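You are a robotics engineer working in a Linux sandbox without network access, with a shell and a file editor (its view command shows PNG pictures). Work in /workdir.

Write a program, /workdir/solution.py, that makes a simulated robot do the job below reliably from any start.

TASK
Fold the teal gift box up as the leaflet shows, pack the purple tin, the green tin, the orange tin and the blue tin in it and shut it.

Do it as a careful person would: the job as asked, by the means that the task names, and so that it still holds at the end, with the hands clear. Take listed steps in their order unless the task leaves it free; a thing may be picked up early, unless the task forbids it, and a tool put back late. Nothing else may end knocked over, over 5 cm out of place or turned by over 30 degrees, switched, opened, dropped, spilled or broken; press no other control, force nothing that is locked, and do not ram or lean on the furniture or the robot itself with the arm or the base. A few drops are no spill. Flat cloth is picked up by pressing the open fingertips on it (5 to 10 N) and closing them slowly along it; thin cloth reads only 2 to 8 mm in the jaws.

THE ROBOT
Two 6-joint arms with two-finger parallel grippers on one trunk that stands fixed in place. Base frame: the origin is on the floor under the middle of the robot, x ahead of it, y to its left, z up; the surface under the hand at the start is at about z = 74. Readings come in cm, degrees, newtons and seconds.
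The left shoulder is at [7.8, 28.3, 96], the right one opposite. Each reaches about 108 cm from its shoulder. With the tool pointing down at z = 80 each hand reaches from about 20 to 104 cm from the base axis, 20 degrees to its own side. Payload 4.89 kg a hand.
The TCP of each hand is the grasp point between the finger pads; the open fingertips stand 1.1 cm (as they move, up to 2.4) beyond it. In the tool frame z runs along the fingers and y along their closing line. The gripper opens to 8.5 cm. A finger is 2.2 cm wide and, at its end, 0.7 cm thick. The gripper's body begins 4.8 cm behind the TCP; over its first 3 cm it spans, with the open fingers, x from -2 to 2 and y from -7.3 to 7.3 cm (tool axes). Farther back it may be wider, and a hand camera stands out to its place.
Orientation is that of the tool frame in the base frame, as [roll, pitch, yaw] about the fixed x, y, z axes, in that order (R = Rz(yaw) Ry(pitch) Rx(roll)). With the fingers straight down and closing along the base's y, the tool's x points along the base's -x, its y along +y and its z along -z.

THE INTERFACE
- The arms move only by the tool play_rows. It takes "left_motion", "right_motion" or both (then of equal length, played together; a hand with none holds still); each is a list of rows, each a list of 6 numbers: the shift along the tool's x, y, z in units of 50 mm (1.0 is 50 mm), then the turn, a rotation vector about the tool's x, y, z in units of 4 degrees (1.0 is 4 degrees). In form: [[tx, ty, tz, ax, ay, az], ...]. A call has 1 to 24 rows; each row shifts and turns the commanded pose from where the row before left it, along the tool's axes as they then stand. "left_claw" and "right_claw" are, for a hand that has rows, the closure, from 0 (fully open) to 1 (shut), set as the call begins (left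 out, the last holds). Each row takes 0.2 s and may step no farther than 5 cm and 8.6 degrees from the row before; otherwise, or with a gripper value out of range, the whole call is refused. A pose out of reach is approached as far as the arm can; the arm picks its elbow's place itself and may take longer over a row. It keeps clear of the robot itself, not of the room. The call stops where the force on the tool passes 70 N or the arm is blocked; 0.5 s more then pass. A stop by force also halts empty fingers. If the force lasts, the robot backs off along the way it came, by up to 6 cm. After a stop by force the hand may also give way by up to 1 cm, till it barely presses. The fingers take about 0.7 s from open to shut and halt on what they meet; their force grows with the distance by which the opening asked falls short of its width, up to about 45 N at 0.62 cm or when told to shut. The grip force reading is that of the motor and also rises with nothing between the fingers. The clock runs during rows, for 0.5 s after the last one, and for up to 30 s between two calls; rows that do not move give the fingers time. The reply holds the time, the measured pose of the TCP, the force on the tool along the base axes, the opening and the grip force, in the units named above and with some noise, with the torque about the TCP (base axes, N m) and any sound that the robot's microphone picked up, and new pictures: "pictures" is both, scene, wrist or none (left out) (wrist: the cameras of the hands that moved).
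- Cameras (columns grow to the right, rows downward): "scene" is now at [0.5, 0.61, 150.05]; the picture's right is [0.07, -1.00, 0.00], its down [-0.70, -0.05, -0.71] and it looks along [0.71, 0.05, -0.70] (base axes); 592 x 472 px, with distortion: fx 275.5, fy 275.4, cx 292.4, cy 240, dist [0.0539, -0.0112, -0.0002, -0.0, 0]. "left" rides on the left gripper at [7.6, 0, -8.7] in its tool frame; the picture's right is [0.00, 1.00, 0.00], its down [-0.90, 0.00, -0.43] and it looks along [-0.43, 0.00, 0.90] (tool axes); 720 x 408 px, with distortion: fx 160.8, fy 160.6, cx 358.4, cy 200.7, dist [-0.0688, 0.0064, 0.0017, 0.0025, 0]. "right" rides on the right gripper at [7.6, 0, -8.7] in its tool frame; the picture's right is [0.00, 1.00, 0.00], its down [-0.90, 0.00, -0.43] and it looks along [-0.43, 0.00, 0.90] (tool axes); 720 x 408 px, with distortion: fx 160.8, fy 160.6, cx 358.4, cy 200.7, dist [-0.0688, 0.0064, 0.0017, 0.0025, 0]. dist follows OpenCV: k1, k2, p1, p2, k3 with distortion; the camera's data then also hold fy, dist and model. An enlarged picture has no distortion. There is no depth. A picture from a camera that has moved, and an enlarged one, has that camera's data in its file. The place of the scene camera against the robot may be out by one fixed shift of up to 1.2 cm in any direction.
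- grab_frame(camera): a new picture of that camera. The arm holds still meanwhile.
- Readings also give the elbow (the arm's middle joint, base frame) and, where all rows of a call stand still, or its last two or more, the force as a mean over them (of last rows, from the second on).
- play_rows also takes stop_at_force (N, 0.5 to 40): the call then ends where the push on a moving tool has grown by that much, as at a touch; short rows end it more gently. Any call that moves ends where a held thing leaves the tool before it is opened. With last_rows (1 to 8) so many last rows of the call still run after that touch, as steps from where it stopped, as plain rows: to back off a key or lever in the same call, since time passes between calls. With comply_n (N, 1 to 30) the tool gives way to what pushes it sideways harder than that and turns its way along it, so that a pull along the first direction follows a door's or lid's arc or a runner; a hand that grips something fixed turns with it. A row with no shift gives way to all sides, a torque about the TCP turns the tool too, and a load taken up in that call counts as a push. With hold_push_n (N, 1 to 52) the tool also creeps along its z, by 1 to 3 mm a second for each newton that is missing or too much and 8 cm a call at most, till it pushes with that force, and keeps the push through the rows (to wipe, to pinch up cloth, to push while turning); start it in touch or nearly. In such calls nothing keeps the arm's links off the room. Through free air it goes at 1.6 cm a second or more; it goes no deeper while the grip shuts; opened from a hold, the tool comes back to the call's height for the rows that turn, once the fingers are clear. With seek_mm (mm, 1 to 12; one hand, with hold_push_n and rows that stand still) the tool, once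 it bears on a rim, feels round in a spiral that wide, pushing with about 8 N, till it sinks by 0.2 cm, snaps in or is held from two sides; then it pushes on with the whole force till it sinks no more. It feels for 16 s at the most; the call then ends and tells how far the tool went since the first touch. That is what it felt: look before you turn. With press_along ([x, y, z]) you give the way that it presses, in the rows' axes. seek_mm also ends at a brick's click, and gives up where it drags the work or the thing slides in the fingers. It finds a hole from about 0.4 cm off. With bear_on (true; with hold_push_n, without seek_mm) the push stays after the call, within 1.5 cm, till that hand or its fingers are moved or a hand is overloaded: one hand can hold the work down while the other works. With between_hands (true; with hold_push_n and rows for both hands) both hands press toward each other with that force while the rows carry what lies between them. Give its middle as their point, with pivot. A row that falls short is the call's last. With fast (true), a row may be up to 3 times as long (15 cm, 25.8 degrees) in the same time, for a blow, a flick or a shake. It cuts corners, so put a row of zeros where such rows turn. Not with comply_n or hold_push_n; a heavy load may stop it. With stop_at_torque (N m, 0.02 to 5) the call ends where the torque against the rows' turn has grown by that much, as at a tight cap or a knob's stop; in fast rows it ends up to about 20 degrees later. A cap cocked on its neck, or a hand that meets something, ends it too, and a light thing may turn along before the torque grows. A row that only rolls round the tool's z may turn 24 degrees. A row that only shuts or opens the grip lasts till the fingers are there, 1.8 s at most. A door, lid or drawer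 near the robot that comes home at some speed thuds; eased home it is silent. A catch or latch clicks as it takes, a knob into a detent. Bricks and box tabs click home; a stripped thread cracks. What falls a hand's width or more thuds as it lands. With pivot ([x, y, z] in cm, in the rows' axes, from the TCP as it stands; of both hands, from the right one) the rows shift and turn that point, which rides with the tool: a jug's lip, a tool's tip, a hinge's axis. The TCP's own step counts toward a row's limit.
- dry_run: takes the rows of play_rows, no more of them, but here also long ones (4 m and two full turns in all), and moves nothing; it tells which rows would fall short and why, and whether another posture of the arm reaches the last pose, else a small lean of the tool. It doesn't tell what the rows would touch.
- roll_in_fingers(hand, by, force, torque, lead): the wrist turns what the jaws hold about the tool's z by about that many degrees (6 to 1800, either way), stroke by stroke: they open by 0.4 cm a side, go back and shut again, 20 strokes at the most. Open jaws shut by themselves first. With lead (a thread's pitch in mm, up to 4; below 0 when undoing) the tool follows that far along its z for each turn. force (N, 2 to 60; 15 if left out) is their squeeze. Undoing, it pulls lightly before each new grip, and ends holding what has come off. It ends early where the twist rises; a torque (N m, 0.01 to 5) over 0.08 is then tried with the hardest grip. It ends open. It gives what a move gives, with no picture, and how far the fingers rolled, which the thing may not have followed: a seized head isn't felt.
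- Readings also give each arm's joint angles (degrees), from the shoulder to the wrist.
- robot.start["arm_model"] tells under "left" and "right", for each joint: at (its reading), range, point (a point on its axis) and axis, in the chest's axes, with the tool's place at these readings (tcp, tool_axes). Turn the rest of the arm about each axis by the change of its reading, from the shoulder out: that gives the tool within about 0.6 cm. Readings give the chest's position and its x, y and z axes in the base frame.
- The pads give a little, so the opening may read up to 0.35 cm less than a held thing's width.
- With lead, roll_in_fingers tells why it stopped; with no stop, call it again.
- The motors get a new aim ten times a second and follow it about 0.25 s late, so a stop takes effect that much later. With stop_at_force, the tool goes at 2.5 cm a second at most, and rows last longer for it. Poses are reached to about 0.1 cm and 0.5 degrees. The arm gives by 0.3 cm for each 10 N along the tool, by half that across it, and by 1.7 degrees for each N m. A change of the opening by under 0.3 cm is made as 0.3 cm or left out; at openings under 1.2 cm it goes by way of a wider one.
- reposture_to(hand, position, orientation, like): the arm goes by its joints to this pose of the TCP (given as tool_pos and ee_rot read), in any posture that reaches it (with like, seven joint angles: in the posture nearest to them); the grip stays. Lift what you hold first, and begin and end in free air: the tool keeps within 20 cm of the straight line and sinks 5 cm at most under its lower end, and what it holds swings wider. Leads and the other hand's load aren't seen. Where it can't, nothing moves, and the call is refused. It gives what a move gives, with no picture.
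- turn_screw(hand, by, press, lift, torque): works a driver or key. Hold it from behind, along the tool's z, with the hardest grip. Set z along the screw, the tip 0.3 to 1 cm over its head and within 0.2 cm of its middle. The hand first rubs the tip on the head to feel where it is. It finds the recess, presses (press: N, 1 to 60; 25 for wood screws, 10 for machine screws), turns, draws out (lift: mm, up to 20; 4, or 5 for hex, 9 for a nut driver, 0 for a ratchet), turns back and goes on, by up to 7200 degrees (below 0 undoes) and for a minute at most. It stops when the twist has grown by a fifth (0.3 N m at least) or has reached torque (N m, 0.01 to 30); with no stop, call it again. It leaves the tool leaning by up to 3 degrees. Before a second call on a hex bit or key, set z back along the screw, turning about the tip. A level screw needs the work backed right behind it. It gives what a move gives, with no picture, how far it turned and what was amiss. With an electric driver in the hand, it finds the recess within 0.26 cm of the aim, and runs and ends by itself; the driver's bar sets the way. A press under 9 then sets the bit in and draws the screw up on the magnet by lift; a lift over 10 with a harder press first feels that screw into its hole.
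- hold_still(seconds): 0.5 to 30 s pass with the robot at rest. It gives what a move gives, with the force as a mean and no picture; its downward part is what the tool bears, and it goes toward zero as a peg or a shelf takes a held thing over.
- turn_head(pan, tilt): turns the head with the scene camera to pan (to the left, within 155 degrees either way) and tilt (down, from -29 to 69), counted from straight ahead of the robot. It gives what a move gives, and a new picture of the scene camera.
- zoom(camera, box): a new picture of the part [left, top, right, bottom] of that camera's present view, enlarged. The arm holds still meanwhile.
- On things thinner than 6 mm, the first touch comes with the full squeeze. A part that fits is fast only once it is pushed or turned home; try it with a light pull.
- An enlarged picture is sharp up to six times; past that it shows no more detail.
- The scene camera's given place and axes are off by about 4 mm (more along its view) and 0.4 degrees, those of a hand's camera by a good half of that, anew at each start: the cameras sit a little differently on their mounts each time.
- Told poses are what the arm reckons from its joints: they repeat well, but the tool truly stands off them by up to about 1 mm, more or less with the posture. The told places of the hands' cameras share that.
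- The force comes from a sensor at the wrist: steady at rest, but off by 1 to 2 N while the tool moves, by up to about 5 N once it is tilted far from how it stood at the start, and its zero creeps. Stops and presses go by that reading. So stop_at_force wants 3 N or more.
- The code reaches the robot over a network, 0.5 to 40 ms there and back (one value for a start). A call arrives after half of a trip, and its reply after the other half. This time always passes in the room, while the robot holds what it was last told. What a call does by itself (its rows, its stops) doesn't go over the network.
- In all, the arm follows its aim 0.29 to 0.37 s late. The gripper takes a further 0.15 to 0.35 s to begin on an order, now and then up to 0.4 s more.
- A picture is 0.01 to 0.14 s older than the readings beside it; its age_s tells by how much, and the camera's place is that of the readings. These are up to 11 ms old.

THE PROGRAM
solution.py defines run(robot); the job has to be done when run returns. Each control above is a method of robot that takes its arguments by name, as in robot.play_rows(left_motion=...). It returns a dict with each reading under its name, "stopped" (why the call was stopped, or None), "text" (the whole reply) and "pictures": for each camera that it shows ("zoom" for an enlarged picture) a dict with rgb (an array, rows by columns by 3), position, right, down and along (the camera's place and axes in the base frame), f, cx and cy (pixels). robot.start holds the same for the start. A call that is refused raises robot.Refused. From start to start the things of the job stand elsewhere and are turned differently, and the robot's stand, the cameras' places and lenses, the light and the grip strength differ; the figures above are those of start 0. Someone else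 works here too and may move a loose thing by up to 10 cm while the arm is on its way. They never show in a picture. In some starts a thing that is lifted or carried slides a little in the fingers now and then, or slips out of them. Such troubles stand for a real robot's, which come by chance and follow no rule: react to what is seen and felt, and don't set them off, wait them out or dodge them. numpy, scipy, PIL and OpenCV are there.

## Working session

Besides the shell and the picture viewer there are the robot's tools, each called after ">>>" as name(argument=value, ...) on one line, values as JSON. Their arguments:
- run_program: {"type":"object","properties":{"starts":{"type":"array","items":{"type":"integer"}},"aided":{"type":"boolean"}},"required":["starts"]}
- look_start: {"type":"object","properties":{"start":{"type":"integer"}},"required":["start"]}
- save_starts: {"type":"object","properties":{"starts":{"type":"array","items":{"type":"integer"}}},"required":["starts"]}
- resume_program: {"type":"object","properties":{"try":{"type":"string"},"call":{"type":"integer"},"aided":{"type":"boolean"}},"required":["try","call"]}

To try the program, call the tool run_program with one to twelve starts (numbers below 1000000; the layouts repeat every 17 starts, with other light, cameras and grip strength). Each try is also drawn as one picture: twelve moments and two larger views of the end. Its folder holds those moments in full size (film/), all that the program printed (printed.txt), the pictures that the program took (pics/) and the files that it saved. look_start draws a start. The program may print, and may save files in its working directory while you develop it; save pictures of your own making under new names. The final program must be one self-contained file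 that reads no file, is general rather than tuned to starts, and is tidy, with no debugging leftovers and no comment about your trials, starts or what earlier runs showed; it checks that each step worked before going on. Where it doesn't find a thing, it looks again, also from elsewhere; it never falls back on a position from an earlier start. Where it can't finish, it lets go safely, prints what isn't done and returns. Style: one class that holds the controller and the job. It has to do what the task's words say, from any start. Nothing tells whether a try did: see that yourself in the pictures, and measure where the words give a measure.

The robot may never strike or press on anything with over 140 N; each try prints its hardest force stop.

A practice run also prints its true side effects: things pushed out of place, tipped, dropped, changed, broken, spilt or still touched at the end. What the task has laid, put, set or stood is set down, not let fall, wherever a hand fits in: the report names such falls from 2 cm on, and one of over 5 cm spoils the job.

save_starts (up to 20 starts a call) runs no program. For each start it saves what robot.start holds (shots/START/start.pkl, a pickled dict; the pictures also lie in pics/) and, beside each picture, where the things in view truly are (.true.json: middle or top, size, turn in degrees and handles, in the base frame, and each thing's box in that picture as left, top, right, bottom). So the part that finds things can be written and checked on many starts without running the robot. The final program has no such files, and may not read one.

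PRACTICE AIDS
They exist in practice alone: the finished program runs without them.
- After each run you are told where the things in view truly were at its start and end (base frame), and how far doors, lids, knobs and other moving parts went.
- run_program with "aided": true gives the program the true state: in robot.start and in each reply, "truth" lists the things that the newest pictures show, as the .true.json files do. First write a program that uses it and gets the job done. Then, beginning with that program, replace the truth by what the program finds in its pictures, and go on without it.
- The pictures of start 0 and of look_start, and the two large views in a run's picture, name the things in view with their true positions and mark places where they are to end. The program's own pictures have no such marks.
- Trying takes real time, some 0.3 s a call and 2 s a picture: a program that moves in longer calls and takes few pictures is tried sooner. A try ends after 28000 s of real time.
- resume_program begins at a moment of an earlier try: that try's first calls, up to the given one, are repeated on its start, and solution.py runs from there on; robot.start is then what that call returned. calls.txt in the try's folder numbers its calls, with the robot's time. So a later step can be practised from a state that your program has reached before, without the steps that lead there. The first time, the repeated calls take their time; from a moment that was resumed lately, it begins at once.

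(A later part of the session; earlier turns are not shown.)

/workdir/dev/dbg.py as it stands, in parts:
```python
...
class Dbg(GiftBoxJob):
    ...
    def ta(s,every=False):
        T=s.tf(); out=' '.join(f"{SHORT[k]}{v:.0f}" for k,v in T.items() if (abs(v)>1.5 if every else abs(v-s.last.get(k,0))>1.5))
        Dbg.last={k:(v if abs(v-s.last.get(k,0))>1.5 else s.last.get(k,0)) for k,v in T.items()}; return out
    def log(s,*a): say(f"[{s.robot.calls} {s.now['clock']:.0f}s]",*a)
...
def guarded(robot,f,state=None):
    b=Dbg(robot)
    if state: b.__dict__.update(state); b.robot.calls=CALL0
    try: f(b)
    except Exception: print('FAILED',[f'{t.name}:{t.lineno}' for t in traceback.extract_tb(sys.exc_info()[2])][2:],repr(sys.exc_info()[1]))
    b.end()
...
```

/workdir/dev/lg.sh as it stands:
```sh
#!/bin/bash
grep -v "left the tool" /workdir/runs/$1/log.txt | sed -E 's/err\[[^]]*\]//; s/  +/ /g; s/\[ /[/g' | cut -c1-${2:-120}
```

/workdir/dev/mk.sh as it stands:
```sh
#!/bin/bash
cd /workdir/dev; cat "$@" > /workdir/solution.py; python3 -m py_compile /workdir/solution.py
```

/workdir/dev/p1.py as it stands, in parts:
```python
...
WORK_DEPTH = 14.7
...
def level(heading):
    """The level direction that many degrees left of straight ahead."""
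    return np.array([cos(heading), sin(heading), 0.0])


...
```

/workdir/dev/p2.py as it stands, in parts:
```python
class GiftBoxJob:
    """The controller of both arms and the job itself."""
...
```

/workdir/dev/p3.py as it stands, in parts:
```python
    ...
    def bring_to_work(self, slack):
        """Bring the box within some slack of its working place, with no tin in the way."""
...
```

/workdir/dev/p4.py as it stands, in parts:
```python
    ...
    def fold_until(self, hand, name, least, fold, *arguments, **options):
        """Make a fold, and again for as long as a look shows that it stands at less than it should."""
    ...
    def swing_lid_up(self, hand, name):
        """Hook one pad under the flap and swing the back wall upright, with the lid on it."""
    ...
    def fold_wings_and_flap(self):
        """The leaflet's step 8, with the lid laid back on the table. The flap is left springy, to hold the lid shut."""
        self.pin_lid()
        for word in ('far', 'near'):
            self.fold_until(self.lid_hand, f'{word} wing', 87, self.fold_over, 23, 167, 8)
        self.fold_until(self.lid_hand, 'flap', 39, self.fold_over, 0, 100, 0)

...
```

>>> run_program(starts=[33,34,35,36,37,38,39,40,41], aided=true)

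```text
start 33: the program ran to its end; ended at 865 s after 425 calls; force stops 0; side effects: none; picture: runs/147_start33/film.png
truly, at the start (base frame, cm): teal gift box middle [72.5, 7.2, 74.1], turned 86.0 degrees; purple tin middle [65.1, -11.7, 75.1], turned 47.0 degrees; teal gift box inside top [72.4, 7.2, 74.3], turned 86.0 degrees; green tin middle [89.9, 27.4, 75.1], turned 61.0 degrees; orange tin middle [57.3, -17.6, 75.1], turned 119.0 degrees; blue tin middle [104.9, 23.8, 75.1], turned 132.0 degrees; teal gift box right lid wing middle [51.9, 18.2, 74.1], turned to 0.0 degrees (shut 90.0, open 0.0); teal gift box right back ear middle [62.6, 18.3, 74.1], turned to 0.0 degrees (shut 90.0, open 0.0); teal gift box left back ear middle [61.0, -2.2, 74.1], turned to 0.0 degrees (shut 90.0, open 0.0); teal gift box left side middle [71.7, -3.1, 74.1], turned to 0.0 degrees (shut 90.0, open 0.0); teal gift box lid middle [51.5, 8.9, 74.1], turned to -0.0 degrees (shut 90.0, open 0.0); teal gift box lid flap middle [41.7, 9.6, 74.1], turned to 0.0 degrees (shut 90.0, open 0.0); teal gift box left lid wing middle [50.5, -0.5, 74.1], turned to 0.0 degrees (shut 90.0, open 0.0); teal gift box left front ear middle [82.7, -3.9, 74.1], turned to -0.0 degrees (shut 90.0, open 0.0); teal gift box back wall middle [61.7, 8.0, 74.1], turned to -0.0 degrees (shut 90.0, open 0.0); teal gift box right side middle [73.3, 17.5, 74.1], turned to 0.0 degrees (shut 90.0, open 0.0)
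truly, at the end (base frame, cm): teal gift box middle [65.7, 7.0, 74.1], turned 136.0 degrees; purple tin middle [65.5, 2.2, 75.4], turned -69.0 degrees; teal gift box inside top [65.6, 6.9, 74.3], turned 136.0 degrees; green tin middle [69.9, 6.9, 75.4], turned 72.0 degrees; orange tin middle [61.2, 6.8, 75.4], turned 94.0 degrees; blue tin middle [65.6, 11.3, 75.4], turned 55.0 degrees
truly, parts that move: teal gift box right lid wing turns from 90 (shut) to 0 (open) degrees: 0 at the start, 0 to 160.3 on the way, 94.9 at the end; teal gift box right back ear turns from 90 (shut) to 0 (open) degrees: 0 at the start, -18.7 to 148.3 on the way, 89.3 at the end; teal gift box left back ear turns from 90 (shut) to 0 (open) degrees: 0 at the start, -12 to 149.6 on the way, 85.4 at the end; teal gift box left side turns from 90 (shut) to 0 (open) degrees: 0 at the start, 0 to 140.1 on the way, 89.2 at the end; teal gift box lid turns from 90 (shut) to 0 (open) degrees: -0 at the start, -1 to 93.1 on the way, 93.1 at the end; teal gift box lid flap turns from 90 (shut) to 0 (open) degrees: 0 at the start, 0 to 95.5 on the way, 86.3 at the end; teal gift box left lid wing turns from 90 (shut) to 0 (open) degrees: 0 at the start, 0 to 160.9 on the way, 95.2 at the end; teal gift box left front ear turns from 90 (shut) to 0 (open) degrees: -0 at the start, -12.1 to 160.4 on the way, 89.5 at the end
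The box is folded, packed and shut.
nS89 fS89 nFe90 fFe90 FW89 WT91 IW88 nBe89 fBe85 nW95 fW95 fl86 BW87 lid93

start 34: the program ran to its end; ended at 769 s after 362 calls; force stops 0; side effects: none; picture: runs/147_start34/film.png
truly, at the start (base frame, cm): teal gift box middle [76.9, 8.8, 74.1], turned 9.0 degrees; purple tin middle [80.6, -19.3, 75.1], turned -122.0 degrees; teal gift box inside top [76.9, 9.0, 74.3], turned 9.0 degrees; green tin middle [62.9, 47.6, 75.1], turned 110.0 degrees; orange tin middle [84.1, -33.5, 75.1], turned 47.0 degrees; blue tin middle [95.4, 26.5, 75.1], turned 107.0 degrees; teal gift box left lid wing middle [64.2, 28.5, 74.1], turned to 0.0 degrees (shut 90.0, open 0.0); teal gift box lid middle [73.5, 29.7, 74.1], turned to 0.0 degrees (shut 90.0, open 0.0); teal gift box left back ear middle [65.0, 17.8, 74.1], turned to 0.0 degrees (shut 90.0, open 0.0); teal gift box lid flap middle [71.9, 39.4, 74.1], turned to 0.0 degrees (shut 90.0, open 0.0); teal gift box left front ear middle [68.5, -3.7, 74.1], turned to -0.0 degrees (shut 90.0, open 0.0); teal gift box back wall middle [75.1, 19.5, 74.1], turned to -0.0 degrees (shut 90.0, open 0.0); teal gift box right lid wing middle [82.7, 31.5, 74.1], turned to 0.0 degrees (shut 90.0, open 0.0); teal gift box inner wall middle [79.4, -6.7, 74.1], turned to 0.0 degrees (shut 90.0, open 0.0); teal gift box wall top middle [79.0, -4.3, 74.1], turned to 0.0 degrees (shut 90.0, open 0.0); teal gift box front wall middle [78.6, -1.9, 74.1], turned to -0.0 degrees (shut 90.0, open 0.0)
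truly, at the end (base frame, cm): teal gift box middle [71.2, -6.7, 74.1], turned 0.0 degrees; purple tin middle [74.4, -9.7, 75.4], turned 174.0 degrees; teal gift box inside top [71.2, -6.5, 74.3], turned 0.0 degrees; green tin middle [74.7, -3.3, 75.4], turned 162.0 degrees; orange tin middle [68.0, -9.8, 75.4], turned 82.0 degrees; blue tin middle [68.1, -3.5, 75.4], turned 72.0 degrees
truly, parts that move: teal gift box left lid wing turns from 90 (shut) to 0 (open) degrees: 0 at the start, 0 to 160.8 on the way, 95.2 at the end; teal gift box lid turns from 90 (shut) to 0 (open) degrees: 0 at the start, -1.1 to 93.2 on the way, 93.2 at the end; teal gift box left back ear turns from 90 (shut) to 0 (open) degrees: 0 at the start, -14.6 to 151.2 on the way, 89.3 at the end; teal gift box lid flap turns from 90 (shut) to 0 (open) degrees: 0 at the start, 0 to 95.2 on the way, 86.2 at the end; teal gift box left front ear turns from 90 (shut) to 0 (open) degrees: -0 at the start, -14.6 to 160.6 on the way, 89.5 at the end; teal gift box back wall turns from 90 (shut) to 0 (open) degrees: -0 at the start, -0.2 to 87.1 on the way, 87.1 at the end; teal gift box right lid wing turns from 90 (shut) to 0 (open) degrees: 0 at the start, 0 to 161.5 on the way, 95.5 at the end; teal gift box inner wall turns from 90 (shut) to 0 (open) degrees: 0 at the start, 0 to 108.4 on the way, 88.8 at the end
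The box is folded, packed and shut.
nS89 fS89 nFe90 fFe90 FW89 WT90 IW89 nBe89 fBe86 nW95 fW96 fl86 BW87 lid93

start 35: the program ran to its end; ended at 743 s after 362 calls; force stops 0; side effects: none; picture: runs/147_start35/film.png
truly, at the start (base frame, cm): teal gift box middle [76.1, -11.7, 74.1], turned 32.0 degrees; purple tin middle [70.3, -37.5, 75.1], turned 18.0 degrees; teal gift box inside top [76.0, -11.6, 74.3], turned 32.0 degrees; green tin middle [75.3, 31.8, 75.1], turned 126.0 degrees; orange tin middle [71.9, -46.3, 75.1], turned -160.0 degrees; blue tin middle [79.3, 22.0, 75.1], turned -130.0 degrees; teal gift box lid flap middle [59.6, 14.5, 74.1], turned to 0.0 degrees (shut 90.0, open 0.0); teal gift box left side middle [67.3, -17.2, 74.1], turned to 0.0 degrees (shut 90.0, open 0.0); teal gift box left back ear middle [61.6, -8.1, 74.1], turned to 0.0 degrees (shut 90.0, open 0.0); teal gift box left lid wing middle [56.8, 1.4, 74.1], turned to 0.0 degrees (shut 90.0, open 0.0); teal gift box lid middle [64.8, 6.2, 74.1], turned to -0.0 degrees (shut 90.0, open 0.0); teal gift box left front ear middle [73.2, -26.6, 74.1], turned to -0.0 degrees (shut 90.0, open 0.0); teal gift box right lid wing middle [72.6, 11.4, 74.1], turned to 0.0 degrees (shut 90.0, open 0.0); teal gift box back wall middle [70.3, -2.6, 74.1], turned to -0.0 degrees (shut 90.0, open 0.0); teal gift box front wall middle [81.8, -20.9, 74.1], turned to -0.0 degrees (shut 90.0, open 0.0); teal gift box right back ear middle [79.1, 2.8, 74.1], turned to 0.0 degrees (shut 90.0, open 0.0)
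truly, at the end (base frame, cm): teal gift box middle [76.3, -6.7, 74.1], turned -1.0 degrees; purple tin middle [79.3, -9.8, 75.4], turned -2.0 degrees; teal gift box inside top [76.3, -6.5, 74.3], turned -1.0 degrees; green tin middle [79.5, -3.4, 75.4], turned -179.0 degrees; orange tin middle [72.9, -9.9, 75.4], turned -113.0 degrees; blue tin middle [73.1, -3.4, 75.4], turned -161.0 degrees
truly, parts that move: teal gift box lid flap turns from 90 (shut) to 0 (open) degrees: 0 at the start, 0 to 96 on the way, 85.7 at the end; teal gift box left side turns from 90 (shut) to 0 (open) degrees: 0 at the start, 0 to 140 on the way, 89.3 at the end; teal gift box left back ear turns from 90 (shut) to 0 (open) degrees: 0 at the start, -11.8 to 151.3 on the way, 89.3 at the end; teal gift box left lid wing turns from 90 (shut) to 0 (open) degrees: 0 at the start, 0 to 164.1 on the way, 97.3 at the end; teal gift box lid turns from 90 (shut) to 0 (open) degrees: -0 at the start, -0.6 to 93.7 on the way, 93.7 at the end; teal gift box left front ear turns from 90 (shut) to 0 (open) degrees: -0 at the start, -11.8 to 159.9 on the way, 89.5 at the end; teal gift box right lid wing turns from 90 (shut) to 0 (open) degrees: 0 at the start, 0 to 164.2 on the way, 97.2 at the end; teal gift box back wall turns from 90 (shut) to 0 (open) degrees: -0 at the start, -0.2 to 87.1 on the way, 87.1 at the end
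The box is folded, packed and shut.
nS89 fS89 nFe90 fFe90 FW89 WT89 IW90 nBe89 fBe85 nW97 fW97 fl86 BW87 lid94

start 36: the program ran to its end; ended at 790 s after 392 calls; force stops 0; side effects: none; picture: runs/147_start36/film.png
truly, at the start (base frame, cm): teal gift box middle [74.0, -7.3, 74.1], turned -22.0 degrees; purple tin middle [88.2, -24.9, 75.1], turned -138.0 degrees; teal gift box inside top [74.0, -7.1, 74.3], turned -22.0 degrees; green tin middle [65.0, 29.0, 75.1], turned 8.0 degrees; orange tin middle [77.4, -37.9, 75.1], turned -88.0 degrees; blue tin middle [74.0, 30.8, 75.1], turned 146.0 degrees; teal gift box inner wall middle [68.0, -21.9, 74.1], turned to 0.0 degrees (shut 90.0, open 0.0); teal gift box wall top middle [68.9, -19.6, 74.1], turned to 0.0 degrees (shut 90.0, open 0.0); teal gift box left front ear middle [60.3, -13.6, 74.1], turned to -0.0 degrees (shut 90.0, open 0.0); teal gift box front wall middle [69.9, -17.3, 74.1], turned to -0.0 degrees (shut 90.0, open 0.0); teal gift box left back ear middle [68.5, 6.6, 74.1], turned to 0.0 degrees (shut 90.0, open 0.0); teal gift box left lid wing middle [73.4, 16.1, 74.1], turned to 0.0 degrees (shut 90.0, open 0.0); teal gift box right front ear middle [79.3, -21.4, 74.1], turned to -0.0 degrees (shut 90.0, open 0.0); teal gift box left side middle [64.4, -3.4, 74.1], turned to 0.0 degrees (shut 90.0, open 0.0); teal gift box lid middle [81.9, 12.3, 74.1], turned to 0.0 degrees (shut 90.0, open 0.0); teal gift box back wall middle [78.0, 2.8, 74.1], turned to -0.0 degrees (shut 90.0, open 0.0)
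truly, at the end (base frame, cm): teal gift box middle [71.3, -6.8, 74.1], turned -3.0 degrees; purple tin middle [74.1, -10.0, 75.4], turned -172.0 degrees; teal gift box inside top [71.3, -6.6, 74.3], turned -3.0 degrees; green tin middle [74.6, -3.9, 75.4], turned 121.0 degrees; orange tin middle [67.8, -9.9, 75.4], turned -50.0 degrees; blue tin middle [68.3, -3.6, 75.4], turned 121.0 degrees
truly, parts that move: teal gift box inner wall turns from 90 (shut) to 0 (open) degrees: 0 at the start, 0 to 108.7 on the way, 88.6 at the end; teal gift box wall top turns from 90 (shut) to 0 (open) degrees: 0 at the start, 0 to 97.6 on the way, 90.4 at the end; teal gift box left front ear turns from 90 (shut) to 0 (open) degrees: -0 at the start, -13.7 to 161.7 on the way, 89.5 at the end; teal gift box front wall turns from 90 (shut) to 0 (open) degrees: -0 at the start, -0.2 to 94.7 on the way, 89.3 at the end; teal gift box left back ear turns from 90 (shut) to 0 (open) degrees: 0 at the start, -13.7 to 150.6 on the way, 89.3 at the end; teal gift box left lid wing turns from 90 (shut) to 0 (open) degrees: 0 at the start, 0 to 160.6 on the way, 95 at the end; teal gift box right front ear turns from 90 (shut) to 0 (open) degrees: -0 at the start, -21.1 to 157.4 on the way, 89.5 at the end; teal gift box left side turns from 90 (shut) to 0 (open) degrees: 0 at the start, 0 to 140.9 on the way, 89.3 at the end
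The box is folded, packed and shut.
nS89 fS89 nFe90 fFe90 FW89 WT90 IW89 nBe89 fBe85 nW95 fW94 fl86 BW87 lid94

start 37: the program ran to its end; ended at 723 s after 346 calls; force stops 0; side effects: none; picture: runs/147_start37/film.png
truly, at the start (base frame, cm): teal gift box middle [71.8, -8.5, 74.1], turned -13.0 degrees; purple tin middle [61.8, -35.0, 75.1], turned 94.0 degrees; teal gift box inside top [71.8, -8.3, 74.3], turned -13.0 degrees; green tin middle [78.5, 32.1, 75.1], turned -63.0 degrees; orange tin middle [86.6, -34.6, 75.1], turned -85.0 degrees; blue tin middle [89.0, 24.0, 75.1], turned -32.0 degrees; teal gift box inner wall middle [68.1, -23.8, 74.1], turned to 0.0 degrees (shut 90.0, open 0.0); teal gift box wall top middle [68.7, -21.4, 74.1], turned to -0.0 degrees (shut 90.0, open 0.0); teal gift box left front ear middle [59.2, -16.8, 74.1], turned to -0.0 degrees (shut 90.0, open 0.0); teal gift box front wall middle [69.3, -19.0, 74.1], turned to -0.0 degrees (shut 90.0, open 0.0); teal gift box right front ear middle [79.2, -21.6, 74.1], turned to -0.0 degrees (shut 90.0, open 0.0); teal gift box left lid wing middle [67.7, 14.5, 74.1], turned to 0.0 degrees (shut 90.0, open 0.0); teal gift box left back ear middle [64.3, 4.4, 74.1], turned to 0.0 degrees (shut 90.0, open 0.0); teal gift box left side middle [61.8, -6.1, 74.1], turned to 0.0 degrees (shut 90.0, open 0.0); teal gift box lid middle [76.7, 12.1, 74.1], turned to 0.0 degrees (shut 90.0, open 0.0); teal gift box right side middle [81.8, -10.9, 74.1], turned to 0.0 degrees (shut 90.0, open 0.0)
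truly, at the end (base frame, cm): teal gift box middle [71.3, -6.9, 74.1], turned -1.0 degrees; purple tin middle [74.2, -9.8, 75.4], turned 41.0 degrees; teal gift box inside top [71.3, -6.7, 74.3], turned -1.0 degrees; green tin middle [74.8, -3.5, 75.4], turned -12.0 degrees; orange tin middle [67.8, -10.2, 75.4], turned -46.0 degrees; blue tin middle [68.4, -3.7, 75.4], turned -51.0 degrees
truly, parts that move: teal gift box inner wall turns from 90 (shut) to 0 (open) degrees: 0 at the start, 0 to 108.9 on the way, 89.1 at the end; teal gift box wall top turns from 90 (shut) to 0 (open) degrees: -0 at the start, -0 to 97.7 on the way, 90 at the end; teal gift box left front ear turns from 90 (shut) to 0 (open) degrees: -0 at the start, -14.7 to 159.6 on the way, 89.5 at the end; teal gift box front wall turns from 90 (shut) to 0 (open) degrees: -0 at the start, -0.2 to 94 on the way, 89.3 at the end; teal gift box right front ear turns from 90 (shut) to 0 (open) degrees: -0 at the start, -21.5 to 160 on the way, 89.5 at the end; teal gift box left lid wing turns from 90 (shut) to 0 (open) degrees: 0 at the start, 0 to 159.3 on the way, 94.3 at the end; teal gift box left back ear turns from 90 (shut) to 0 (open) degrees: 0 at the start, -14.7 to 149.9 on the way, 89.3 at the end; teal gift box left side turns from 90 (shut) to 0 (open) degrees: 0 at the start, 0 to 141.4 on the way, 89.2 at the end
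The box is folded, packed and shut.
nS89 fS89 nFe90 fFe90 FW89 WT90 IW89 nBe89 fBe85 nW94 fW95 fl86 BW87 lid94

start 38: the program ran to its end; ended at 691 s after 326 calls; force stops 0; side effects: none; picture: runs/147_start38/film.png
truly, at the start (base frame, cm): teal gift box middle [77.3, -8.7, 74.1], turned -1.0 degrees; purple tin middle [77.5, -34.3, 75.1], turned -49.0 degrees; teal gift box inside top [77.3, -8.5, 74.3], turned -1.0 degrees; green tin middle [66.2, 30.1, 75.1], turned 141.0 degrees; orange tin middle [91.8, -32.4, 75.1], turned -51.0 degrees; blue tin middle [75.7, 42.9, 75.1], turned -109.0 degrees; teal gift box lid flap middle [78.0, 22.3, 74.1], turned to 0.0 degrees (shut 90.0, open 0.0); teal gift box left front ear middle [66.8, -19.5, 74.1], turned to -0.0 degrees (shut 90.0, open 0.0); teal gift box left lid wing middle [68.4, 12.9, 74.1], turned to 0.0 degrees (shut 90.0, open 0.0); teal gift box lid middle [77.8, 12.4, 74.1], turned to 0.0 degrees (shut 90.0, open 0.0); teal gift box inner wall middle [77.0, -24.5, 74.1], turned to 0.0 degrees (shut 90.0, open 0.0); teal gift box wall top middle [77.0, -22.0, 74.1], turned to 0.0 degrees (shut 90.0, open 0.0); teal gift box front wall middle [77.1, -19.5, 74.1], turned to -0.0 degrees (shut 90.0, open 0.0); teal gift box right lid wing middle [87.1, 12.5, 74.1], turned to 0.0 degrees (shut 90.0, open 0.0); teal gift box left back ear middle [67.2, 2.3, 74.1], turned to 0.0 degrees (shut 90.0, open 0.0); teal gift box left side middle [67.0, -8.5, 74.1], turned to 0.0 degrees (shut 90.0, open 0.0)
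truly, at the end (base frame, cm): teal gift box middle [71.5, -6.7, 74.1], turned -1.0 degrees; purple tin middle [75.0, -10.3, 75.4], turned -102.0 degrees; green tin middle [75.3, -3.2, 75.4], turned -165.0 degrees; orange tin middle [68.6, -9.4, 75.4], turned -14.0 degrees; blue tin middle [68.9, -3.8, 75.4], turned -156.0 degrees
truly, parts that move: teal gift box lid flap turns from 90 (shut) to 0 (open) degrees: 0 at the start, 0 to 96.2 on the way, 85.8 at the end; teal gift box left front ear turns from 90 (shut) to 0 (open) degrees: -0 at the start, -22.1 to 160.7 on the way, 89.5 at the end; teal gift box left lid wing turns from 90 (shut) to 0 (open) degrees: 0 at the start, 0 to 163.7 on the way, 97 at the end; teal gift box lid turns from 90 (shut) to 0 (open) degrees: 0 at the start, -1.2 to 93.6 on the way, 93.6 at the end; teal gift box inner wall turns from 90 (shut) to 0 (open) degrees: 0 at the start, 0 to 109.2 on the way, 88.5 at the end; teal gift box wall top turns from 90 (shut) to 0 (open) degrees: 0 at the start, 0 to 97.8 on the way, 90.6 at the end; teal gift box front wall turns from 90 (shut) to 0 (open) degrees: -0 at the start, -0.2 to 93.5 on the way, 89.3 at the end; teal gift box right lid wing turns from 90 (shut) to 0 (open) degrees: 0 at the start, 0 to 161.6 on the way, 95.7 at the end
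The box is folded, packed and shut.
nS89 fS89 nFe90 fFe90 FW89 WT91 IW88 nBe89 fBe87 nW97 fW96 fl86 BW87 lid94

start 39: the program ran to its end; ended at 765 s after 351 calls; force stops 0; side effects: none; picture: runs/147_start39/film.png
truly, at the start (base frame, cm): teal gift box middle [70.0, -7.3, 74.1], turned 25.0 degrees; purple tin middle [94.1, -33.0, 75.1], turned -11.0 degrees; teal gift box inside top [69.9, -7.1, 74.3], turned 25.0 degrees; green tin middle [82.4, 14.8, 75.1], turned 61.0 degrees; orange tin middle [77.0, -38.0, 75.1], turned -150.0 degrees; blue tin middle [74.2, 25.6, 75.1], turned -112.0 degrees; teal gift box left front ear middle [65.3, -21.6, 74.1], turned to -0.0 degrees (shut 90.0, open 0.0); teal gift box left side middle [60.6, -11.6, 74.1], turned to 0.0 degrees (shut 90.0, open 0.0); teal gift box wall top middle [75.6, -19.4, 74.1], turned to -0.0 degrees (shut 90.0, open 0.0); teal gift box front wall middle [74.6, -17.1, 74.1], turned to -0.0 degrees (shut 90.0, open 0.0); teal gift box inner wall middle [76.6, -21.6, 74.1], turned to 0.0 degrees (shut 90.0, open 0.0); teal gift box left back ear middle [56.1, -1.9, 74.1], turned to 0.0 degrees (shut 90.0, open 0.0); teal gift box right front ear middle [84.0, -13.0, 74.1], turned to -0.0 degrees (shut 90.0, open 0.0); teal gift box back wall middle [65.4, 2.5, 74.1], turned to -0.0 degrees (shut 90.0, open 0.0); teal gift box right side middle [79.4, -2.9, 74.1], turned to 0.0 degrees (shut 90.0, open 0.0); teal gift box left lid wing middle [52.5, 8.2, 74.1], turned to 0.0 degrees (shut 90.0, open 0.0)
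truly, at the end (base frame, cm): teal gift box middle [71.1, -6.9, 74.1], turned 0.0 degrees; purple tin middle [74.5, -10.1, 75.4], turned -62.0 degrees; teal gift box inside top [71.1, -6.7, 74.3], turned 0.0 degrees; green tin middle [74.4, -3.6, 75.4], turned 126.0 degrees; orange tin middle [67.9, -9.9, 75.4], turned -108.0 degrees; blue tin middle [67.6, -3.6, 75.4], turned -143.0 degrees
truly, parts that move: teal gift box left front ear turns from 90 (shut) to 0 (open) degrees: -0 at the start, -19.7 to 161.3 on the way, 89.5 at the end; teal gift box left side turns from 90 (shut) to 0 (open) degrees: 0 at the start, 0 to 143 on the way, 89.2 at the end; teal gift box wall top turns from 90 (shut) to 0 (open) degrees: -0 at the start, -0 to 97.8 on the way, 89.6 at the end; teal gift box front wall turns from 90 (shut) to 0 (open) degrees: -0 at the start, -0.2 to 93.6 on the way, 89.3 at the end; teal gift box inner wall turns from 90 (shut) to 0 (open) degrees: 0 at the start, 0 to 108.2 on the way, 89.5 at the end; teal gift box left back ear turns from 90 (shut) to 0 (open) degrees: 0 at the start, -19.7 to 150.4 on the way, 89.3 at the end; teal gift box right front ear turns from 90 (shut) to 0 (open) degrees: -0 at the start, -22 to 158.9 on the way, 89.5 at the end; teal gift box back wall turns from 90 (shut) to 0 (open) degrees: -0 at the start, -0.2 to 87.1 on the way, 87.1 at the end
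The box is folded, packed and shut.
nS89 fS89 nFe90 fFe90 FW89 WT90 IW90 nBe89 fBe86 nW96 fW95 fl86 BW87 lid94

start 40: the program ran to its end; ended at 747 s after 341 calls; force stops 0; side effects: none; picture: runs/147_start40/film.png
truly, at the start (base frame, cm): teal gift box middle [75.9, -8.5, 74.1], turned -12.0 degrees; purple tin middle [87.0, -31.4, 75.1], turned 160.0 degrees; teal gift box inside top [75.9, -8.3, 74.3], turned -12.0 degrees; green tin middle [78.2, 30.9, 75.1], turned -116.0 degrees; orange tin middle [81.7, -48.0, 75.1], turned 165.0 degrees; blue tin middle [89.3, 31.8, 75.1], turned -173.0 degrees; teal gift box left lid wing middle [71.2, 14.4, 74.1], turned to 0.0 degrees (shut 90.0, open 0.0); teal gift box lid flap middle [82.4, 21.8, 74.1], turned to 0.0 degrees (shut 90.0, open 0.0); teal gift box inner wall middle [72.5, -23.9, 74.1], turned to 0.0 degrees (shut 90.0, open 0.0); teal gift box wall top middle [73.1, -21.5, 74.1], turned to 0.0 degrees (shut 90.0, open 0.0); teal gift box front wall middle [73.6, -19.1, 74.1], turned to -0.0 degrees (shut 90.0, open 0.0); teal gift box lid middle [80.3, 12.2, 74.1], turned to 0.0 degrees (shut 90.0, open 0.0); teal gift box left front ear middle [63.5, -17.1, 74.1], turned to -0.0 degrees (shut 90.0, open 0.0); teal gift box right front ear middle [83.6, -21.4, 74.1], turned to -0.0 degrees (shut 90.0, open 0.0); teal gift box left back ear middle [68.1, 4.2, 74.1], turned to 0.0 degrees (shut 90.0, open 0.0); teal gift box right lid wing middle [89.5, 10.5, 74.1], turned to 0.0 degrees (shut 90.0, open 0.0)
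truly, at the end (base frame, cm): teal gift box middle [76.4, -6.5, 74.1], turned 0.0 degrees; purple tin middle [79.4, -9.5, 75.4], turned 107.0 degrees; teal gift box inside top [76.4, -6.4, 74.3], turned 0.0 degrees; green tin middle [79.5, -3.1, 75.4], turned -33.0 degrees; orange tin middle [73.2, -9.5, 75.4], turned -146.0 degrees; blue tin middle [73.1, -3.1, 75.4], turned 147.0 degrees
truly, parts that move: teal gift box left lid wing turns from 90 (shut) to 0 (open) degrees: 0 at the start, 0 to 162.3 on the way, 96.2 at the end; teal gift box lid flap turns from 90 (shut) to 0 (open) degrees: 0 at the start, 0 to 94.7 on the way, 86 at the end; teal gift box inner wall turns from 90 (shut) to 0 (open) degrees: 0 at the start, 0 to 108.5 on the way, 89.2 at the end; teal gift box wall top turns from 90 (shut) to 0 (open) degrees: 0 at the start, 0 to 98 on the way, 89.8 at the end; teal gift box front wall turns from 90 (shut) to 0 (open) degrees: -0 at the start, -0.2 to 94.2 on the way, 89.3 at the end; teal gift box lid turns from 90 (shut) to 0 (open) degrees: 0 at the start, -1.2 to 93.4 on the way, 93.4 at the end; teal gift box left front ear turns from 90 (shut) to 0 (open) degrees: -0 at the start, -14.8 to 162.1 on the way, 89.5 at the end; teal gift box right front ear turns from 90 (shut) to 0 (open) degrees: -0 at the start, -21.5 to 159.4 on the way, 89.5 at the end
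The box is folded, packed and shut.
nS89 fS89 nFe90 fFe90 FW89 WT90 IW89 nBe89 fBe84 nW96 fW95 fl86 BW87 lid93

start 41: the program ran to its end; ended at 840 s after 409 calls; force stops 0; side effects: none; picture: runs/147_start41/film.png
truly, at the start (base frame, cm): teal gift box middle [73.6, 7.1, 74.1], turned -48.0 degrees; purple tin middle [68.8, -32.4, 75.1], turned -25.0 degrees; teal gift box inside top [73.7, 7.2, 74.3], turned -48.0 degrees; green tin middle [74.9, 33.3, 75.1], turned -111.0 degrees; orange tin middle [73.7, -17.5, 75.1], turned 115.0 degrees; blue tin middle [87.8, 41.2, 75.1], turned -176.0 degrees; teal gift box inner wall middle [61.9, -3.4, 74.1], turned to 0.0 degrees (shut 90.0, open 0.0); teal gift box wall top middle [63.7, -1.7, 74.1], turned to -0.0 degrees (shut 90.0, open 0.0); teal gift box front wall middle [65.5, -0.1, 74.1], turned to -0.0 degrees (shut 90.0, open 0.0); teal gift box right front ear middle [72.2, -7.9, 74.1], turned to -0.0 degrees (shut 90.0, open 0.0); teal gift box left front ear middle [58.5, 7.5, 74.1], turned to -0.0 degrees (shut 90.0, open 0.0); teal gift box left side middle [66.8, 14.8, 74.1], turned to 0.0 degrees (shut 90.0, open 0.0); teal gift box right side middle [80.5, -0.6, 74.1], turned to 0.0 degrees (shut 90.0, open 0.0); teal gift box left back ear middle [74.8, 22.0, 74.1], turned to 0.0 degrees (shut 90.0, open 0.0)
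truly, at the end (base frame, cm): teal gift box middle [71.0, -7.0, 74.1], turned 0.0 degrees; green tin middle [74.1, -3.7, 75.4], turned -57.0 degrees; blue tin middle [67.7, -3.5, 75.4], turned 140.0 degrees
truly, parts that move: teal gift box inner wall turns from 90 (shut) to 0 (open) degrees: 0 at the start, 0 to 108.5 on the way, 87.6 at the end; teal gift box wall top turns from 90 (shut) to 0 (open) degrees: -0 at the start, -0 to 98.4 on the way, 91.4 at the end; teal gift box front wall turns from 90 (shut) to 0 (open) degrees: -0 at the start, -0.2 to 94.1 on the way, 89.3 at the end; teal gift box right front ear turns from 90 (shut) to 0 (open) degrees: -0 at the start, -20.9 to 162.4 on the way, 89.5 at the end; teal gift box left front ear turns from 90 (shut) to 0 (open) degrees: -0 at the start, -21.9 to 160.4 on the way, 89.5 at the end; teal gift box left side turns from 90 (shut) to 0 (open) degrees: 0 at the start, 0 to 143.8 on the way, 89.4 at the end; teal gift box right side turns from 90 (shut) to 0 (open) degrees: 0 at the start, 0 to 143.4 on the way, 89.2 at the end; teal gift box left back ear turns from 90 (shut) to 0 (open) degrees: 0 at the start, -21.8 to 148.7 on the way, 89.3 at the end
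The box is folded, packed and shut.
nS89 fS89 nFe90 fFe90 FW89 WT91 IW88 nBe89 fBe84 nW95 fW96 fl86 BW87 lid93
```

```bash
cd /workdir; for s in 33 34 35 36 37 38 39 40 41; do echo "== $s"; dev/lg.sh 147_start$s 130 | sed -n '/<< fold_back_ears/,/<< fold_wings/p' | grep -E "look|crack|TROUBLE|slide|STOP|reach|BW8" | sed -E 's/\[[0-9]+ [0-9]+s\] //; s/look \[[^]]*\]/L/; s/crack felt/c/; s/ F \[[^]]*\]//; s/l tip \[[^]]*\]//; s/r tip \[[^]]*\]//' | tr '\n' '|'; echo; done
```

```text
== 33
L s0.88 |c -0.17|L s0.88 fl29/28|L s0.90 | w7.52 fBe89 fl32 BW83|L s0.87 BW34/34|L s0.88 BW0/28|c -0.28|L s0.88 fW97/96 BW0/28|c -0.10|L s0.88 nW95/95 BW0/28|L s0.89 fl48/48 BW0/28|
== 34
L s0.89 |c 0.03|L s0.89 fl29/30|L s0.91 | w7.52 nBe89 fl33 BW84|L s0.87 BW34/34|L s0.88 BW0/28|c -0.12|L s0.87 fW97/96 BW0/28|c -0.18|L s0.89 nW96/96 BW0/28|L s0.89 fl50/48 BW0/28|
== 35
L s0.87 |c 0.04|L s0.88 fl29/31|L s0.90 | w7.52 nBe89 fl36 BW81|L s0.88 BW35/33|L s0.88 BW0/27|c -0.09|L s0.88 fW98/98 BW0/27|c -0.23|L s0.89 nW98/98 BW0/27|L s0.89 fl51/48 BW0/27|
== 36
L s0.88 |c 0.09|L s0.88 fl29/30|L s0.89 | w7.53 nBe89 fl34 BW84|L s0.86 BW34/34|L s0.89 BW0/28|c -0.11|L s0.88 fW96/94 BW0/28|c -0.17|L s0.88 nW95/96 BW0/28|L s0.89 fl51/49 BW0/28|
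== 37
L s0.88 |c 0.00|L s0.89 fl29/30|L s0.90 | w7.49 nBe89 fl34 BW84|L s0.88 BW33/33|L s0.88 BW0/28|c -0.19|L s0.88 fW97/96 BW0/28|c -0.13|L s0.89 nW95/95 BW0/28|L s0.89 fl51/48 BW0/28|
== 38
L s0.89 |c 0.05|L s0.89 fl29/30|L s0.90 | w7.47 nBe89 fl33 BW85|L s0.86 BW34/34|L s0.89 BW0/28|c -0.34|L s0.88 fW97/96 BW0/28|c 0.01|L s0.89 nW98/98 BW0/28|L s0.89 fl51/49 BW0/28|
== 39
L s0.88 |c 0.01|L s0.89 fl29/30|L s0.91 | w7.52 nBe89 fl34 BW83|L s0.89 BW34/34|L s0.88 BW0/28|c -0.12|L s0.88 fW96/96 BW0/28|c -0.20|L s0.89 nW97/97 BW0/28|L s0.87 fl51/48 BW0/28|
== 40
L s0.88 |c -0.05|L s0.88 fl27/30|L s0.90 | w7.47 nBe89 fl33 BW84|L s0.88 BW33/34|L s0.88 BW0/28|c -0.14|L s0.88 fW97/96 BW0/28|c -0.15|L s0.89 nW96/97 BW0/28|L s0.89 fl49/48 BW0/28|
== 41
L s0.88 |c -0.12|L s0.88 fl28/31|L s0.90 | w7.56 nBe89 fl36 BW83|L s0.89 BW33/33|L s0.87 BW0/28|c -0.08|L s0.88 fW97/97 BW0/28|c -0.21|L s0.88 nW96/96 BW0/28|L s0.89 fl48/48 BW0/28|
```

```bash
cd /workdir; for s in 33 35; do echo "== $s"; dev/lg.sh 147_start$s 130 | sed -n '/<< pack_tins/,$p' | grep -v scores; done; grep -c "TROUBLE" runs/147_*/log.txt | tr '\n' ' '; grep -h "reach" runs/147_*/log.txt | head; for s in 33 34 35 36 37 38 39 40 41; do dev/lg.sh 147_start$s 130 | sed -n '/<< fold_wings/,$p' | grep look | sed -E 's/\[[0-9]+ [0-9]+s\] //; s/look \[[^]]*\]/L/' | tr '\n' '|'; echo; done
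```

```text
== 33
[408 818s] << pack_tins True
[409 818s] look [65.91 7.05 226.15] s0.88 fl48/47 BW26/28 lid2/-1
[413 830s] look [65.90 7.03 226.12] s0.84 
[414 834s] r tip [-2.06 30.94 8.75] F [-1.33 -0.52 -0.90] w0.00 nW95 fl47
[415 838s] r tip [-1.85 9.48 13.29] F [-0.87 -0.08 -1.88] w0.00 lid7
[416 841s] r tip [-1.78 -2.28 9.30] F [-1.17 0.11 -0.02] w0.00 lid67
[417 843s] l tip [2.12 -8.71 4.55] F [-1.73 -7.17 12.29] w0.00 nFe91 fFe91 fl94
[418 846s] r tip [-1.79 -3.24 6.75] F [-1.04 1.57 1.37] w0.00 lid83
[420 851s] r tip [-1.78 -3.45 5.10] F [-1.00 -0.08 0.06] w0.00 fl86 lid93
[424 865s] held 5 F [-0.62 0.65 -0.34] nBe89 BW87
[425 865s] look [65.70 6.94 225.65] s0.83 fl88/86 BW87/87 lid93/93
[425 865s] << shut_lid True
[425 865s] end nS89 fS89 nFe90 fFe90 FW89 WT91 IW88 nBe89 fBe85 nW95 fW95 fl86 BW87 lid93
== 35
[346 700s] << pack_tins True
[347 700s] look [76.13 -6.95 88.51] s0.90 fl47/48 BW24/24 lid0/0
[351 710s] look [76.14 -6.93 88.59] s0.90 
[352 715s] l tip [-2.12 31.28 7.51] F [0.38 0.71 0.40] w0.00 nW98 fl48 BW24
[353 719s] l tip [-1.93 9.69 13.34] F [0.53 0.91 0.44] w0.00 lid9
[354 722s] l tip [-1.94 -2.21 9.27] F [0.40 1.03 1.05] w0.00 lid68
[355 724s] r tip [2.16 -8.61 4.54] F [-1.39 -9.54 12.84] w0.00 fl92
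[356 727s] l tip [-1.96 -3.16 6.68] F [0.89 0.56 2.37] w0.00 lid87
[358 731s] l tip [-1.88 -3.37 5.14] F [0.52 -0.26 4.00] w0.00 fl86 lid94
[361 743s] held 5 F [-0.21 -0.13 0.49] nBe89 BW87
[362 743s] look [76.08 -6.88 88.69] s0.86 fl88/86 BW85/87 lid95/94
[362 743s] << shut_lid True
[362 743s] end nS89 fS89 nFe90 fFe90 FW89 WT89 IW90 nBe89 fBe85 nW97 fW97 fl86 BW87 lid94
runs/147_start33/log.txt:0 runs/147_start34/log.txt:0 runs/147_start35/log.txt:0 runs/147_start36/log.txt:0 runs/147_start37/log.txt:0 runs/147_start38/log.txt:0 runs/147_start39/log.txt:0 runs/147_start40/log.txt:0 runs/147_start41/log.txt:0 L s0.86 |L s0.86 |L s0.86 |L s0.85 |L s0.86 |L s0.85 |L s0.88 fl48/47 BW26/28 lid2/-1|L s0.84 |L s0.83 fl88/86 BW87/87 lid93/93|
L s0.91 |L s0.91 |L s0.91 |L s0.91 |L s0.91 |L s0.91 |L s0.90 fl47/48 BW27/27 lid-1/-1|L s0.91 |L s0.87 fl88/86 BW85/87 lid95/93|
L s0.90 |L s0.90 |L s0.90 |L s0.90 |L s0.90 |L s0.90 fl47/48 BW24/24 lid0/0|L s0.90 |L s0.86 fl88/86 BW85/87 lid95/94|
L s0.90 |L s0.89 |L s0.89 |L s0.88 |L s0.88 |L s0.88 |L s0.88 |L s0.89 fl48/49 BW25/26 lid-0/-1|L s0.89 |L s0.86 fl88/86 BW85/87 lid95/94|
L s0.88 |L s0.88 |L s0.88 |L s0.88 |L s0.88 |L s0.87 fl47/48 BW25/25 lid-1/-1|L s0.89 |L s0.87 fl88/86 BW85/87 lid95/94|
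L s0.91 |L s0.90 |L s0.89 |L s0.90 |L s0.90 |L s0.90 fl48/49 BW25/26 lid-0/-1|L s0.91 |L s0.86 fl88/86 BW85/87 lid95/94|
L s0.91 |L s0.91 |L s0.90 |L s0.90 |L s0.91 |L s0.91 fl48/48 BW26/26 lid-1/-1|L s0.91 |L s0.87 fl88/86 BW85/87 lid95/94|
L s0.90 |L s0.90 |L s0.89 |L s0.90 |L s0.89 |L s0.89 fl47/48 BW26/26 lid-1/-1|L s0.89 |L s0.87 fl88/86 BW85/87 lid95/93|
L s0.91 |L s0.90 |L s0.90 |L s0.90 |L s0.90 |L s0.90 |L s0.89 fl45/48 BW26/26 lid-1/-1|L s0.91 |L s0.87 fl88/86 BW84/87 lid96/93|
```

```bash
cd /workdir/dev; cp -r ../dev/p[1-5].py /tmp/; mkdir -p old/v8; cp p[1-5].py old/v8/; cat > r.py <<'EOF'
ONCE=set()
def once(k):
    r=k not in ONCE; ONCE.add(k); return r
def _swing(s,h,n):
    if once('miss'):
        p=s.pose; s.pose=p+np.array([*(4*level(p[2]))[:2],0]); GiftBoxJob.swing_lid_up(s,h,n); s.pose=p
    else: GiftBoxJob.swing_lid_up(s,h,n)
Dbg.swing_lid_up=_swing
def _until(s,h,n,*a,**k):
    GiftBoxJob.fold_until(s,h,n,*a,**k)
    if n=='far wing' and once('fault'): raise RuntimeError('forced')
Dbg.fold_until=_until
def _wings(s):
    global WORK_DEPTH
    if once('slide'):
        WORK_DEPTH-=3; s.bring_to_work(1.5); WORK_DEPTH+=3; s.log('slid',s.ta(True))
    GiftBoxJob.fold_wings_and_flap(s)
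Dbg.fold_wings_and_flap=_wings
def run(robot):
    guarded(robot,lambda b:b.run())
EOF
./mk.sh p1.py p2.py p3.py p4.py dbg.py r.py
```

```text
(no output)
```

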